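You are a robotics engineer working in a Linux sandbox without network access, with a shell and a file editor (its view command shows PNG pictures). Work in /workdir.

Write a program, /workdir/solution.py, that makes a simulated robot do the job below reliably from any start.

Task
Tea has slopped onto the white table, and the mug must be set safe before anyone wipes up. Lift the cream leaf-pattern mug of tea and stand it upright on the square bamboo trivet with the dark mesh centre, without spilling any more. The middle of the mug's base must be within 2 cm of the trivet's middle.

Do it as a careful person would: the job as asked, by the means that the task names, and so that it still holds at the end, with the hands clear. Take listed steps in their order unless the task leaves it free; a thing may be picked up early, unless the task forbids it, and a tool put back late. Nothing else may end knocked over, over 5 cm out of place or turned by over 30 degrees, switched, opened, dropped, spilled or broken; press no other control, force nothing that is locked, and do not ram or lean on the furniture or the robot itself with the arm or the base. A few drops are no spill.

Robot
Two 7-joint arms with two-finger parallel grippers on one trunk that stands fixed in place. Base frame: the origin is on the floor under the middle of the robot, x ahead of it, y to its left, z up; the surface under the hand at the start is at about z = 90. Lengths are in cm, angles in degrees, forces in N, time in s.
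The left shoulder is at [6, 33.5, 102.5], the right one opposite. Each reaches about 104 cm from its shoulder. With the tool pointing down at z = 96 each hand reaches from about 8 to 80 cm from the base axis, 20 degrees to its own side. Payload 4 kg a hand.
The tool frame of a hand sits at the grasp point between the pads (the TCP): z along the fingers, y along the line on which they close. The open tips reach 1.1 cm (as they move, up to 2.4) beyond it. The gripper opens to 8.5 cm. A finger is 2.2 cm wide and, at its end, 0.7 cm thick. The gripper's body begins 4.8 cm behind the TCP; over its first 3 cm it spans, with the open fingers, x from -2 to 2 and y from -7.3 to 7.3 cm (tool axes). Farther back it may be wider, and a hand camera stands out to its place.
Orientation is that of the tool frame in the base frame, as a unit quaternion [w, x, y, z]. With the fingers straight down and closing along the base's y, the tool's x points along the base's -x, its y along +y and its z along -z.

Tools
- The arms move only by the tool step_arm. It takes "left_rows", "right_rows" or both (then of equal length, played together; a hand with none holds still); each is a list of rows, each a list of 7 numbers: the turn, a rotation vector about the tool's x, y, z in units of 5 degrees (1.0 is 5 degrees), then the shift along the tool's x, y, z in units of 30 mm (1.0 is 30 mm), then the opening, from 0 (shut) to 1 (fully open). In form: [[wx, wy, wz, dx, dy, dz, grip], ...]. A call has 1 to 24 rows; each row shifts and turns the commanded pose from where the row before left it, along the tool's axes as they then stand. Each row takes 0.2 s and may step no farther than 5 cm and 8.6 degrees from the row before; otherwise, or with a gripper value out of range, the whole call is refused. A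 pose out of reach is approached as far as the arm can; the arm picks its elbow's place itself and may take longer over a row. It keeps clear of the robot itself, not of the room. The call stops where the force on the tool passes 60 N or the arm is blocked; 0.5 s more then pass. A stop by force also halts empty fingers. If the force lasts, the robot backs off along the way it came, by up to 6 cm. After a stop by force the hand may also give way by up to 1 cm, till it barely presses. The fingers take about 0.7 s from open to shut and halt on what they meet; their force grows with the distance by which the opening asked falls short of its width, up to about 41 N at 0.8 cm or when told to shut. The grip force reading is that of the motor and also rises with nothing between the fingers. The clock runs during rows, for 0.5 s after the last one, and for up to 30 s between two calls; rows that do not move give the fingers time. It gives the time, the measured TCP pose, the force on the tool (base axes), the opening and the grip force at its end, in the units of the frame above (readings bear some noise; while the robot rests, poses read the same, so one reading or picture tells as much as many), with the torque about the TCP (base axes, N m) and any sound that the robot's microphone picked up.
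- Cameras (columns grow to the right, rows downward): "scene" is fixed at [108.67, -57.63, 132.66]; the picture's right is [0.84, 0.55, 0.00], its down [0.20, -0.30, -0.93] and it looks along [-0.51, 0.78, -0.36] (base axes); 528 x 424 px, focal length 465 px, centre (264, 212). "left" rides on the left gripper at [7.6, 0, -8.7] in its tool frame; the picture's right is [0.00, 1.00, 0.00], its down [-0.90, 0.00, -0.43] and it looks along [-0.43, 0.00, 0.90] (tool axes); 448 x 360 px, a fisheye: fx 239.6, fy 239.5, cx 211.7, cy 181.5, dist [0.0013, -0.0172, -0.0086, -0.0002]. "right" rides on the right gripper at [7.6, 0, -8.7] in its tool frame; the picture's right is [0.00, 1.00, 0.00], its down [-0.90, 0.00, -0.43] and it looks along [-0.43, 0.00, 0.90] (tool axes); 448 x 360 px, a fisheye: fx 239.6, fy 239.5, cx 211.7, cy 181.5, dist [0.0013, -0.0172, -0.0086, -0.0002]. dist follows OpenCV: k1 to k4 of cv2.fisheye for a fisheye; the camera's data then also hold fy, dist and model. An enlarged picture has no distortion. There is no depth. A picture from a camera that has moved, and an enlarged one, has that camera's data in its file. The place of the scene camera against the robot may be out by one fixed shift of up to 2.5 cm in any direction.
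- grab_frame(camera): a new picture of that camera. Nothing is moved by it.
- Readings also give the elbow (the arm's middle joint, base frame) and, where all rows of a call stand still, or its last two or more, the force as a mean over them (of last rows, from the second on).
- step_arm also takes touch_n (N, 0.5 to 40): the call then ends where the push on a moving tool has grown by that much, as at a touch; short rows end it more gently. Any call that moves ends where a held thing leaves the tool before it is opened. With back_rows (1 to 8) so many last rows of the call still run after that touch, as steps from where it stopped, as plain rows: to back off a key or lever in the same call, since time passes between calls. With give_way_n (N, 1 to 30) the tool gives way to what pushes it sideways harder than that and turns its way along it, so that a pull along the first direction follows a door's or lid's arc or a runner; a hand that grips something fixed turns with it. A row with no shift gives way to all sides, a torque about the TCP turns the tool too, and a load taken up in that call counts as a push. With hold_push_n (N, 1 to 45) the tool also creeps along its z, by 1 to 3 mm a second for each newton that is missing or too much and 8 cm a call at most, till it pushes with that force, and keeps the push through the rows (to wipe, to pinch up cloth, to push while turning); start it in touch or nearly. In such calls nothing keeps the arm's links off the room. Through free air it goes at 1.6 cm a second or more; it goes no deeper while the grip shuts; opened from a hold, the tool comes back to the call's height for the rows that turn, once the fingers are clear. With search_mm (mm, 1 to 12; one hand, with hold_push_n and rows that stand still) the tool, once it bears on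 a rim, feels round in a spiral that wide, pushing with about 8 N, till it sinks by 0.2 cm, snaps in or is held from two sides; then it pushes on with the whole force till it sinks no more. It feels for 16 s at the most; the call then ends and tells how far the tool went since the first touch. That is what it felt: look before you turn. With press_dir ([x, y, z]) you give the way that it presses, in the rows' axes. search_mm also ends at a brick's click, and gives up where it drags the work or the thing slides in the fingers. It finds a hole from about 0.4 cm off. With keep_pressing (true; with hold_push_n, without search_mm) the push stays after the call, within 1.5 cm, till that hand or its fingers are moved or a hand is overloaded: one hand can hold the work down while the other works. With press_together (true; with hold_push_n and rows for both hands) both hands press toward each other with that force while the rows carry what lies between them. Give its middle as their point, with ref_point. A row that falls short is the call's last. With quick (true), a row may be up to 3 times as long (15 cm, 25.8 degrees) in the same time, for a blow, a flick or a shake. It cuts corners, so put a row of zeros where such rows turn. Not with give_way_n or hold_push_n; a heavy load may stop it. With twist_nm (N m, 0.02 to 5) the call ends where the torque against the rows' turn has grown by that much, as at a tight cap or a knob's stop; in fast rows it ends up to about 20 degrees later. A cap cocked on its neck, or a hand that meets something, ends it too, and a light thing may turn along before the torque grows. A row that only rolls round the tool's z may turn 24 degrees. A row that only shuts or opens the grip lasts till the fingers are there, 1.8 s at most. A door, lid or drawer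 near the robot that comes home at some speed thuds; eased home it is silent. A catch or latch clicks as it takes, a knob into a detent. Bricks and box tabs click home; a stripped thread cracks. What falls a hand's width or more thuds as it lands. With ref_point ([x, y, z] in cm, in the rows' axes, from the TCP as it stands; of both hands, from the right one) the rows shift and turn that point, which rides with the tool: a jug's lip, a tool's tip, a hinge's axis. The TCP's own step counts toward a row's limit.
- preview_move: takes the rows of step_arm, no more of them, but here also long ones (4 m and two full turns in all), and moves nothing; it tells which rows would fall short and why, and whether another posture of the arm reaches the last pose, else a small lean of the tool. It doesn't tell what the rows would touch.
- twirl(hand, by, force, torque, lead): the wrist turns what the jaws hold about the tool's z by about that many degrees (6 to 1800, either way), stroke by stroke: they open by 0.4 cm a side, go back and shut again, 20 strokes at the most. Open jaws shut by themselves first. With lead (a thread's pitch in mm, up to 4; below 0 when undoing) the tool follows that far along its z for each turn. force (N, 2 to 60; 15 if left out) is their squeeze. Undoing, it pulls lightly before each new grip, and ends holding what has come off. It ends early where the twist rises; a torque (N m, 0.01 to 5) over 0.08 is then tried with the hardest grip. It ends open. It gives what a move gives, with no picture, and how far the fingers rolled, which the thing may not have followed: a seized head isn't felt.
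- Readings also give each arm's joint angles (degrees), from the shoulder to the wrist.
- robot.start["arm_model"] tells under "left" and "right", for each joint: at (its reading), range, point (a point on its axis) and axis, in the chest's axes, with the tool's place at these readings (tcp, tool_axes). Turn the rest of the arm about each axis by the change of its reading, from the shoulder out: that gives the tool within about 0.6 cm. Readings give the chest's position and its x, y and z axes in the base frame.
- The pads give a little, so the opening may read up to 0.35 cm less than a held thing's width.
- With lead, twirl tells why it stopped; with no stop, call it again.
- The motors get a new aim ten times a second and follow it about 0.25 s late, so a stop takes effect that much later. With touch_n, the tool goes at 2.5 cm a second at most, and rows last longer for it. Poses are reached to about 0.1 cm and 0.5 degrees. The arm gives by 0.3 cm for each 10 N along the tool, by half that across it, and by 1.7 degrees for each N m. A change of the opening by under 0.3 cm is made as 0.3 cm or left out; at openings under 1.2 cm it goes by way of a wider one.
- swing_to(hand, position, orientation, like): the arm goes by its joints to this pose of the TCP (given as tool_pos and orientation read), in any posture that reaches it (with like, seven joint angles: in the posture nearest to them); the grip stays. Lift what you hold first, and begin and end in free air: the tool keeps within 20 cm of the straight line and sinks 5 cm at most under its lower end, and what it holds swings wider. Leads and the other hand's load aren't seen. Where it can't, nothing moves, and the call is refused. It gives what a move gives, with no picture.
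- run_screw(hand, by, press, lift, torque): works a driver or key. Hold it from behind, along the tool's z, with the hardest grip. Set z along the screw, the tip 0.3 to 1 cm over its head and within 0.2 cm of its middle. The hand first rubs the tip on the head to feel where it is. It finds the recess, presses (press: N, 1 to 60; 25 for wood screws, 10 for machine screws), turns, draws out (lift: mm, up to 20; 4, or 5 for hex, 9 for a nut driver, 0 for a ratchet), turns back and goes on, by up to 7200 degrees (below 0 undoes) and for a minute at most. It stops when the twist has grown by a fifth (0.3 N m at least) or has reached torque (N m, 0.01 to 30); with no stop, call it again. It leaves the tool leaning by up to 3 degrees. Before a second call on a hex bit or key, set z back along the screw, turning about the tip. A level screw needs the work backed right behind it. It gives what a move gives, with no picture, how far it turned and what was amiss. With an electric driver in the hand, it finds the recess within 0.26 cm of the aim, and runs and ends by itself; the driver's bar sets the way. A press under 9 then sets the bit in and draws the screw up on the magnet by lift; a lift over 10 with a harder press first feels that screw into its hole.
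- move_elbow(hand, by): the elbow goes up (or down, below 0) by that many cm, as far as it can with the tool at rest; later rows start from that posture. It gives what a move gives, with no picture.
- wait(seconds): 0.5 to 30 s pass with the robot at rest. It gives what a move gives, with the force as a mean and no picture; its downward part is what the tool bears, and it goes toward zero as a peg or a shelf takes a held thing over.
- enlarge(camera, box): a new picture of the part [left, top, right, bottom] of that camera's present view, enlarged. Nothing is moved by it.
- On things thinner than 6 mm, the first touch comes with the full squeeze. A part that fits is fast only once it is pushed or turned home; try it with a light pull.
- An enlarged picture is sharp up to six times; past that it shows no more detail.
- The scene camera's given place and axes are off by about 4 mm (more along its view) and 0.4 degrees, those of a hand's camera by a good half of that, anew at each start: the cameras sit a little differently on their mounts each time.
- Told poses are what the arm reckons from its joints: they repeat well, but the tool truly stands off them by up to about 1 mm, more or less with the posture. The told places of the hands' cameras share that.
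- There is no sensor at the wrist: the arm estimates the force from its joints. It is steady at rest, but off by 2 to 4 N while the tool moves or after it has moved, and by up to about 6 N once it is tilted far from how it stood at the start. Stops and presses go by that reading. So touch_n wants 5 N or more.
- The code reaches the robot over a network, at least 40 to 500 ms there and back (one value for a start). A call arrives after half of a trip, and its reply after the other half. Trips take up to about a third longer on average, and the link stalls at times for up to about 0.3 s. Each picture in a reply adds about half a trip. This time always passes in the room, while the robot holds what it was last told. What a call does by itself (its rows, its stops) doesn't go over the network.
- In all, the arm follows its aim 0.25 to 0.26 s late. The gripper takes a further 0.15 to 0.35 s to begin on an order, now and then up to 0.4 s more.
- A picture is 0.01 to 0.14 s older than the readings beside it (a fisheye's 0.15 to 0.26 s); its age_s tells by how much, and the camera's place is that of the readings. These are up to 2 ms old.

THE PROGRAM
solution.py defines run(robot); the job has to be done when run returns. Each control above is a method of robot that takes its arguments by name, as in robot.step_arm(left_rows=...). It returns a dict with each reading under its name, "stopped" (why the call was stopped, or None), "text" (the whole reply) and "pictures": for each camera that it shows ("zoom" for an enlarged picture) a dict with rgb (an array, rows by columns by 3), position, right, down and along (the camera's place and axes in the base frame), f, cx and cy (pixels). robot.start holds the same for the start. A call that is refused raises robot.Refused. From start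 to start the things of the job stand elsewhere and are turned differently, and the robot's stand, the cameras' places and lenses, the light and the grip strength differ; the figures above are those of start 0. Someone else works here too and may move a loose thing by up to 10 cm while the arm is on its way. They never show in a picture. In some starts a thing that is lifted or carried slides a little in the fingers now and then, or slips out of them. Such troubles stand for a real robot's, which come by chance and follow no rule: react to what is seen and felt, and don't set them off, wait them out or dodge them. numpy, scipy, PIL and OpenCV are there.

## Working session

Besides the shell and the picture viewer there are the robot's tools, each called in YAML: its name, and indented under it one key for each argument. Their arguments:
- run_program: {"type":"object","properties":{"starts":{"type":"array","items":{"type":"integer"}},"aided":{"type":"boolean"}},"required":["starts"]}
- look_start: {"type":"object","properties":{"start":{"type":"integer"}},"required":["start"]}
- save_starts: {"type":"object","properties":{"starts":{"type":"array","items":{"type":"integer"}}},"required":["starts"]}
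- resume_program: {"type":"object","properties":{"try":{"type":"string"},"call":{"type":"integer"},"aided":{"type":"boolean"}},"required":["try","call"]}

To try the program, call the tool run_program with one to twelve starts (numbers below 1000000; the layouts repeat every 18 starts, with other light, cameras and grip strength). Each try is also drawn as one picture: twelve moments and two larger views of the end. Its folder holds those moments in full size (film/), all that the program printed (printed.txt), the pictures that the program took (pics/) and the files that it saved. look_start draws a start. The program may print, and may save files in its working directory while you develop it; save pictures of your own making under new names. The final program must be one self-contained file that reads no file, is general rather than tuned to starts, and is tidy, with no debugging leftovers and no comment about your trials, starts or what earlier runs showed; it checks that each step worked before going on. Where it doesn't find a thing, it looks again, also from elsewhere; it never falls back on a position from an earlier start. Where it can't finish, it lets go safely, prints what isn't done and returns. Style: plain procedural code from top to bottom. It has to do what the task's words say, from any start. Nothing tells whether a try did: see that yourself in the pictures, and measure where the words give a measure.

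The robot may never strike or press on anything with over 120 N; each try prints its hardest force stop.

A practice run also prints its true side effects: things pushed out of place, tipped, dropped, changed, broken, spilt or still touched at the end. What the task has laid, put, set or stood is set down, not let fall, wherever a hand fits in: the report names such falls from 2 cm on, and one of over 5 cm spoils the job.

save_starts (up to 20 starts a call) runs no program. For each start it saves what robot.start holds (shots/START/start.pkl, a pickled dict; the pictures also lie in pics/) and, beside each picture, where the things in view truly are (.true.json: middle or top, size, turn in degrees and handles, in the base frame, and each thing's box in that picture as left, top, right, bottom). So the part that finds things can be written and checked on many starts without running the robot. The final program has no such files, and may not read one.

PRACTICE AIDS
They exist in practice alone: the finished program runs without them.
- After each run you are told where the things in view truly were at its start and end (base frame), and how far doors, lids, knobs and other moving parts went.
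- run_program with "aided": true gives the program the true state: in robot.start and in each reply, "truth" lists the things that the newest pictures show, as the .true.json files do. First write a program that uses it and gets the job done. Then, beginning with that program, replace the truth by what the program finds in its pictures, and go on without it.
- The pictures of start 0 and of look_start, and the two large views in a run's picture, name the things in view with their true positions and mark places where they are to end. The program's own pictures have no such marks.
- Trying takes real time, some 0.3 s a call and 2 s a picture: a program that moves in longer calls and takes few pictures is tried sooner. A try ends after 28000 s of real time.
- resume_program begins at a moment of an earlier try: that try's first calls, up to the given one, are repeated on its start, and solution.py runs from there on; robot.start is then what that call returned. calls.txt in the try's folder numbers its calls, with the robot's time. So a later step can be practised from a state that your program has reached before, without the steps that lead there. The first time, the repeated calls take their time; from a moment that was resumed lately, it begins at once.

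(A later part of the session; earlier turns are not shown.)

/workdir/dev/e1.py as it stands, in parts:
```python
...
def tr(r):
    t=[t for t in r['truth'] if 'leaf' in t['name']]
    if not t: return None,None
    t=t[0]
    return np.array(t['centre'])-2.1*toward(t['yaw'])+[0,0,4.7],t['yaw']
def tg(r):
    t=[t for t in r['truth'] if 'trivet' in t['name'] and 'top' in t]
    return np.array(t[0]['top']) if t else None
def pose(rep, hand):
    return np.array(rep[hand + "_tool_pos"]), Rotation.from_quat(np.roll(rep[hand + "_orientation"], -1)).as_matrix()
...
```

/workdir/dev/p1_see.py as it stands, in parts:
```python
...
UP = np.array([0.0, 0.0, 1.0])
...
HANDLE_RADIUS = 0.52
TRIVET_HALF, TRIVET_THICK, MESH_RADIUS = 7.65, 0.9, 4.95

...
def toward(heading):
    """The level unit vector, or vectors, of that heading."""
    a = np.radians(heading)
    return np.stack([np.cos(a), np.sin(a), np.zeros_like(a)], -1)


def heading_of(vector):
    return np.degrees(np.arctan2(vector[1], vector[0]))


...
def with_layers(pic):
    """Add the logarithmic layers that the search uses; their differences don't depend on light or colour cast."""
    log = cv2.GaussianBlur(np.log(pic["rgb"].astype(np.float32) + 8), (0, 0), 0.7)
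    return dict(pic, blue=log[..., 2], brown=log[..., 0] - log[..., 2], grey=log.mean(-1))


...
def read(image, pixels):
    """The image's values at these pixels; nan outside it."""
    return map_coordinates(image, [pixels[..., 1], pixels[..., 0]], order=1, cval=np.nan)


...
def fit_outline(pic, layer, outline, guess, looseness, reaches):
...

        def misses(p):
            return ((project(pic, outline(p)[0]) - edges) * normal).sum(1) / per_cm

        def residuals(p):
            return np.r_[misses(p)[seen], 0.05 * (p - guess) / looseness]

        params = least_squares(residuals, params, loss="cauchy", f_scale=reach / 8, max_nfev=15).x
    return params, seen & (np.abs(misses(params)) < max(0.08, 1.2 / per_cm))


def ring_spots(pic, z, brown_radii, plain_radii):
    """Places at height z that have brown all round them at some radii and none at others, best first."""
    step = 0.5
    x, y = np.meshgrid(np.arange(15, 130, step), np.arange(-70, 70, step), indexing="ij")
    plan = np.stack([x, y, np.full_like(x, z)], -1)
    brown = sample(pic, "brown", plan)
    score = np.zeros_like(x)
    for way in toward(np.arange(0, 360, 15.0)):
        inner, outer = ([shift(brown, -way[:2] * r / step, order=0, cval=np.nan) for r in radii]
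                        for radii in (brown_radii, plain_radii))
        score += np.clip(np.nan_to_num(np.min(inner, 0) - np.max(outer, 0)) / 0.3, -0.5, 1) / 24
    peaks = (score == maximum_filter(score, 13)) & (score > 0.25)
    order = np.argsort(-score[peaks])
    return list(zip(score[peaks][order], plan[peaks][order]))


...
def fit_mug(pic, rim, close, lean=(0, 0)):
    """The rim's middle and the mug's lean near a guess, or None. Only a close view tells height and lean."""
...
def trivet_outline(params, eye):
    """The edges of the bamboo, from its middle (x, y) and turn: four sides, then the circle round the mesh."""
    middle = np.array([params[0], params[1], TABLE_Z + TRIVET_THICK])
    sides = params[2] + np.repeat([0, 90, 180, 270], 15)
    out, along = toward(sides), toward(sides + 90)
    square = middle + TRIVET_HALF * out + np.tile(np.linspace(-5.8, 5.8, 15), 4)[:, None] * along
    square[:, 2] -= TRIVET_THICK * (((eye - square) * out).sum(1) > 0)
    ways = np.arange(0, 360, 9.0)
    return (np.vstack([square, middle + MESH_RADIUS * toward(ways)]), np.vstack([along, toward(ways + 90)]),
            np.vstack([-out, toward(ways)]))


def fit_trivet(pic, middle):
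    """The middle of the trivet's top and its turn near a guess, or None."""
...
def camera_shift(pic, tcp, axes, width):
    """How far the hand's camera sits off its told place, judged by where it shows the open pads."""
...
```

View /workdir/v.png

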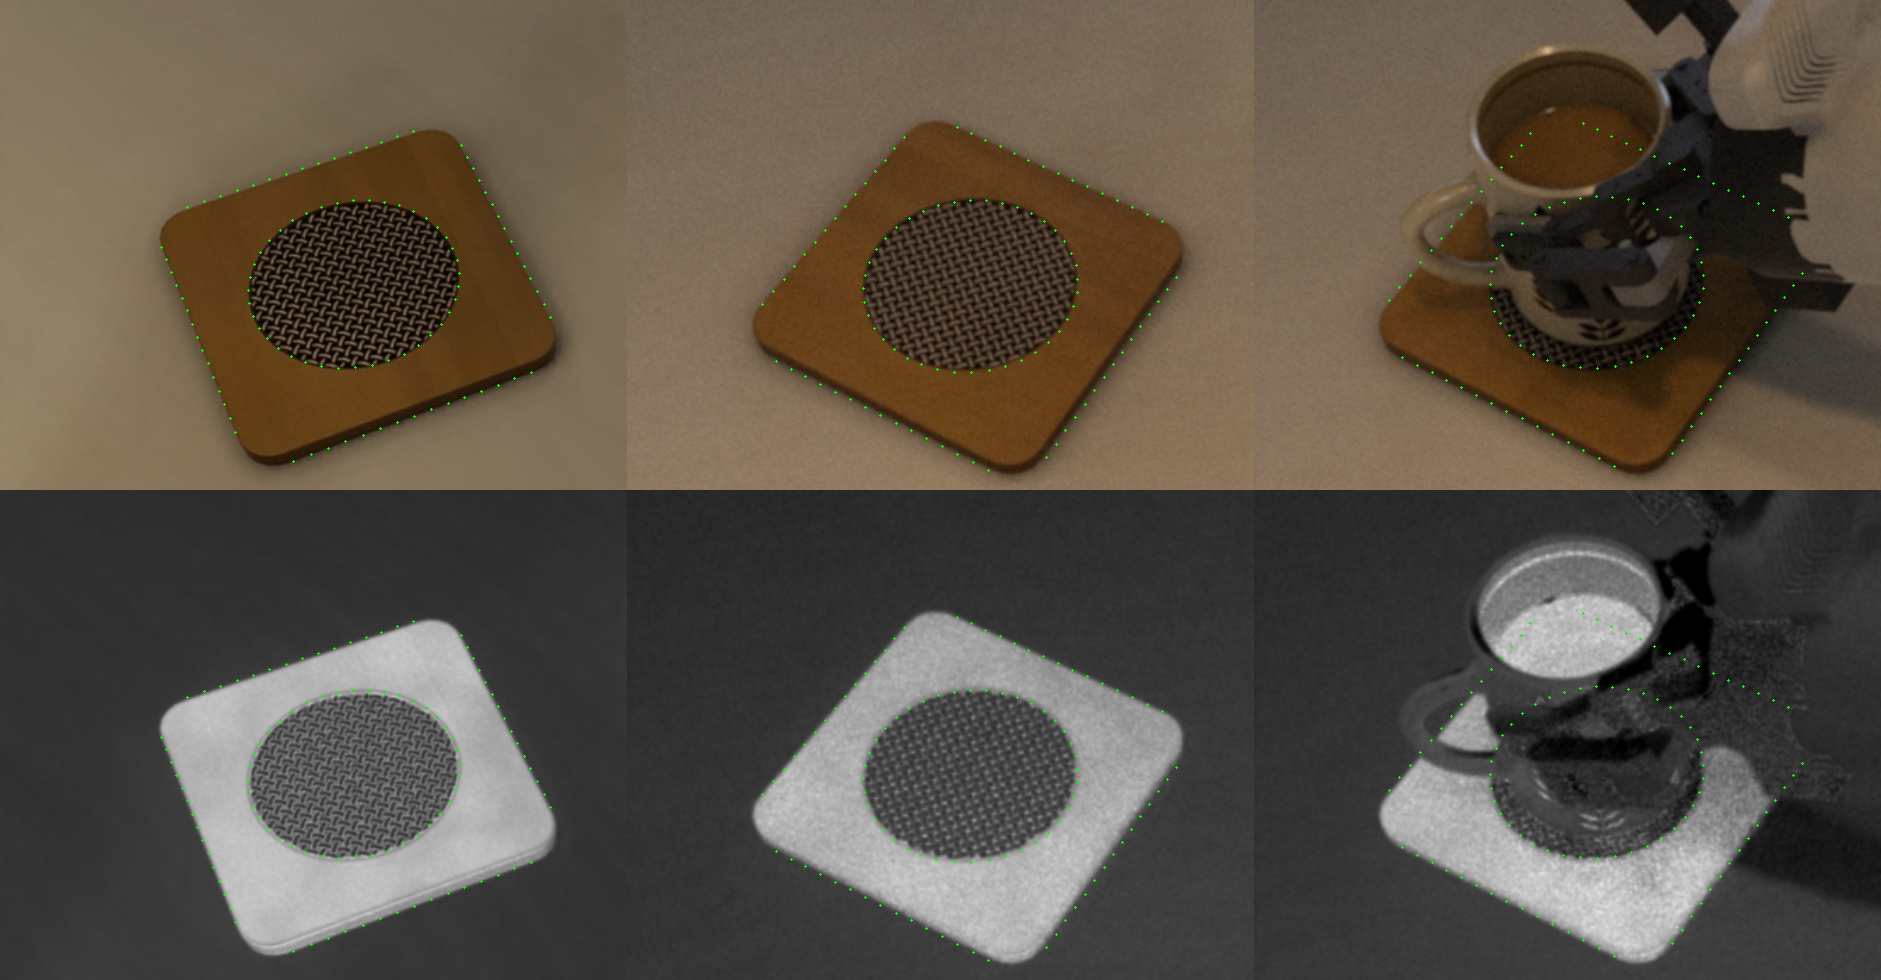

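```bash
cd /workdir; python3 - <<'E'
s=open('dev/p1_see.py').read()
s=s.replace("TRIVET_HALF, TRIVET_THICK, MESH_RADIUS = 7.65, 0.9, 4.95","TRIVET_HALF, TRIVET_THICK, MESH_RADIUS = 7.55, 0.9, 4.87")
s=s.replace("square[:, 2] -= TRIVET_THICK * (((eye","square[:, 2] -= 0.7 * TRIVET_THICK * (((eye")
s=s.replace("max(0.08, 1.2 / per_cm)","max(0.12, 1.5 / per_cm)")
s=s.replace("score += np.clip(np.nan_to_num(np.min(inner, 0) - np.max(outer, 0)) / 0.3, -0.5, 1) / 24","score += np.tanh(np.nan_to_num(np.min(inner, 0) - np.max(outer, 0)) / 0.5) / 24")
s=s.replace("""    peaks = (score ==""","""    score = cv2.GaussianBlur(score, (0, 0), 1.0)
    peaks = (score ==""")
s=s.replace("""        def residuals(p):
            return np.r_[misses(p)[seen], 0.05 * (p - guess) / looseness]

        params = least_squares(residuals, params, loss="cauchy", f_scale=reach / 8, max_nfev=15).x
""","""        def residuals(p):
            miss = misses(p)[seen]
            return np.r_[miss / np.hypot(1, miss / (reach / 5)), 0.05 * (p - guess) / looseness]

        params = least_squares(residuals, params, max_nfev=20).x
""")
open('dev/p1_see.py','w').write(s)
E
cat > dev/e3.py <<'E'
exec(open('dev/e1.py').read().split('H=np')[0])
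res={}
for st in range(9):
    L=pickle.load(open(f'runs/003_start{st}/log.pkl','rb'))
    hand='left' if st==0 else 'right'
    out=[]
    for tag,r in L:
        if 't' in r: last=r
        if not r.get('pictures') or tag=='start': continue
        cam,pic=list(r['pictures'].items())[0]; pic=with_layers(pic)
        m,yaw=tr(r); g=tg(r)
        if tag in('look_zt','over_zt'):
            res.setdefault(tag,[]).append(fit_trivet(pic,g+[.8,-.7,0])['q'])
        if cam==hand and tag in('look','view','pre','end'):
            p,R=pose(last,hand); sh,q=camera_shift(pic,p,R,last[hand+'_width']); out.append(f'{tag} {R.T@sh} {q:.2f}')
            if tag in('view','pre'): loc=R.T@sh
        if st in(1,8): continue
        if tag in('view','view_zm','pre','pre_zm','at','lift','mid','over','end','end_zm') and cam in(hand,'zoom'):
            p,R=pose(last,hand); hd=heading_of(R[:,2]); F=np.array([toward(hd),toward(hd+90),UP])
            f=fit_mug(pic,m+[.8,-.7,.5],True)
            res.setdefault(tag,[]).append([*F@(f['rim']-m),*F@(f['rim']+R@loc-m),*(F@[*f['lean'],0])[:2],f['q']])
    print(st,' | '.join(out))
for k,v in res.items():
    v=np.array(v); print(k,'mean',v.mean(0),'\n      std',v.std(0),'minq',v[:,-1].min().round(2))
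print(np.array(res['pre']));print(np.array(res['over']))
E
python3 dev/e3.py
```

```text
0 look [-0.27  0.08  0.18] 0.97 | view [-0.29  0.09  0.21] 1.00 | pre [-0.35  0.08  0.17] 0.88 | end [-0.28  0.08  0.19] 1.00
1 look [-0.2   0.08  0.38] 0.94 | view [-0.21  0.06  0.36] 0.94 | pre [-0.2   0.03  0.38] 0.94 | end [-0.2   0.03  0.35] 1.00
2 look [-0.01  0.14  0.06] 1.00 | view [-0.03  0.17  0.05] 0.97 | pre [-0.04  0.19  0.09] 0.85 | end [0.   0.12 0.06] 1.00
3 look [ 0.09 -0.14  0.2 ] 1.00 | view [ 0.05 -0.27  0.2 ] 0.88 | pre [ 0.08 -0.27  0.21] 0.88 | end [ 0.04 -0.33  0.16] 1.00
4 look [-0.09  0.01  0.54] 1.00 | view [-0.12 -0.02  0.54] 1.00 | pre [-0.11  0.02  0.56] 0.94 | end [-0.14  0.08  0.54] 1.00
5 look [ 0.04 -0.06  0.33] 1.00 | view [-0.04 -0.06  0.32] 1.00 | pre [-0.   -0.02  0.34] 1.00 | end [ 0.02 -0.03  0.34] 1.00
6 look [ 0.22 -0.06 -0.02] 0.97 | view [ 0.17 -0.14 -0.02] 1.00 | pre [ 0.23 -0.14 -0.07] 0.97 | end [ 0.2  -0.12 -0.  ] 1.00
7 look [ 0.06 -0.14 -0.08] 1.00 | view [ 0.09 -0.15 -0.04] 1.00 | pre [ 0.13 -0.1   0.01] 0.88 | end [ 0.07 -0.16 -0.  ] 1.00
8 look [-0.1  -0.11  0.05] 1.00 | view [-0.08 -0.1  -0.05] 0.97 | pre [-0.21 -0.11  0.02] 1.00 | end [-0.09 -0.08  0.04] 1.00
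look_zt mean [0.73 0.8 ] 
      std [0.16 0.13] minq 0.57
view mean [ 0.21  0.   -0.12  0.31  0.05 -0.26  0.89  1.16  1.  ] 
      std [0.12 0.14 0.2  0.06 0.06 0.1  0.24 0.52 0.  ] minq 0.99
view_zm mean [ 0.13 -0.04 -0.11  0.24  0.01 -0.25  0.12 -0.73  1.  ] 
      std [0.12 0.13 0.2  0.05 0.06 0.07 0.15 0.36 0.  ] minq 1.0
pre mean [ 0.22 -0.03 -0.09  0.37  0.   -0.19  0.1  -0.44  1.  ] 
      std [0.18 0.16 0.16 0.06 0.07 0.08 0.09 0.23 0.  ] minq 1.0
pre_zm mean [ 0.15 -0.05 -0.08  0.31 -0.01 -0.18  0.08 -0.32  1.  ] 
      std [0.18 0.18 0.18 0.06 0.08 0.08 0.07 0.27 0.  ] minq 1.0
at mean [ 0.14 -0.04 -0.09  0.31 -0.   -0.17  0.14 -0.48  1.  ] 
      std [0.17 0.15 0.15 0.04 0.06 0.07 0.07 0.24 0.  ] minq 0.99
lift mean [ 0.13 -0.02 -0.1   0.29  0.01 -0.19  0.23 -0.59  0.99] 
      std [0.16 0.17 0.2  0.05 0.06 0.08 0.22 0.43 0.02] minq 0.96
mid mean [ 0.12 -0.02 -0.09  0.29  0.01 -0.18  0.14 -0.58  0.96] 
      std [0.16 0.17 0.17 0.05 0.06 0.07 0.22 0.44 0.1 ] minq 0.71
over mean [ 0.12 -0.04 -0.08  0.28 -0.   -0.16  0.14 -0.65  0.95] 
      std [0.13 0.18 0.18 0.13 0.12 0.11 0.24 1.21 0.1 ] minq 0.7
over_zt mean [0.58 0.46] 
      std [0.14 0.19] minq 0.18
end mean [ 0.25 -0.05 -0.18  0.39 -0.02 -0.31  0.66  0.92  1.  ] 
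      std [0.14 0.17 0.16 0.11 0.11 0.12 0.2  0.39 0.  ] minq 1.0
end_zm mean [ 0.15 -0.08 -0.11  0.29 -0.04 -0.23  0.12 -0.49  0.99] 
      std [0.13 0.17 0.2  0.11 0.12 0.08 0.13 0.18 0.01] minq 0.97
[[ 0.39  0.15  0.15  0.4   0.08 -0.24  0.19 -0.4   1.  ]
 [ 0.39  0.15 -0.08  0.45 -0.04 -0.16 -0.06 -0.55  1.  ]
 [ 0.17 -0.28 -0.09  0.39 -0.01 -0.13  0.1  -0.86  1.  ]
 [-0.15 -0.05  0.01  0.28 -0.07 -0.36 -0.01 -0.1   1.  ]
 [ 0.12  0.1  -0.    0.41  0.12 -0.19  0.2  -0.54  1.  ]
 [ 0.26 -0.22 -0.37  0.3  -0.08 -0.13  0.17 -0.24  1.  ]
 [ 0.33 -0.07 -0.24  0.39  0.02 -0.12  0.13 -0.39  1.  ]]
[[ 0.03  0.09  0.06  0.04  0.01 -0.33  0.55 -3.02  0.99]
 [ 0.22  0.24 -0.23  0.29  0.05 -0.31  0.04 -0.83  1.  ]
 [ 0.11 -0.23 -0.12  0.34  0.04 -0.13  0.04 -1.15  1.  ]
 [-0.02 -0.25  0.27  0.44 -0.27 -0.07  0.01  1.    0.96]
 [-0.04  0.14 -0.08  0.27  0.16 -0.22 -0.06 -0.94  1.  ]
 [ 0.17 -0.11 -0.33  0.2   0.02 -0.09 -0.06 -0.1   0.7 ]
 [ 0.35 -0.13 -0.12  0.41 -0.03 -0.01  0.46  0.48  1.  ]]
```

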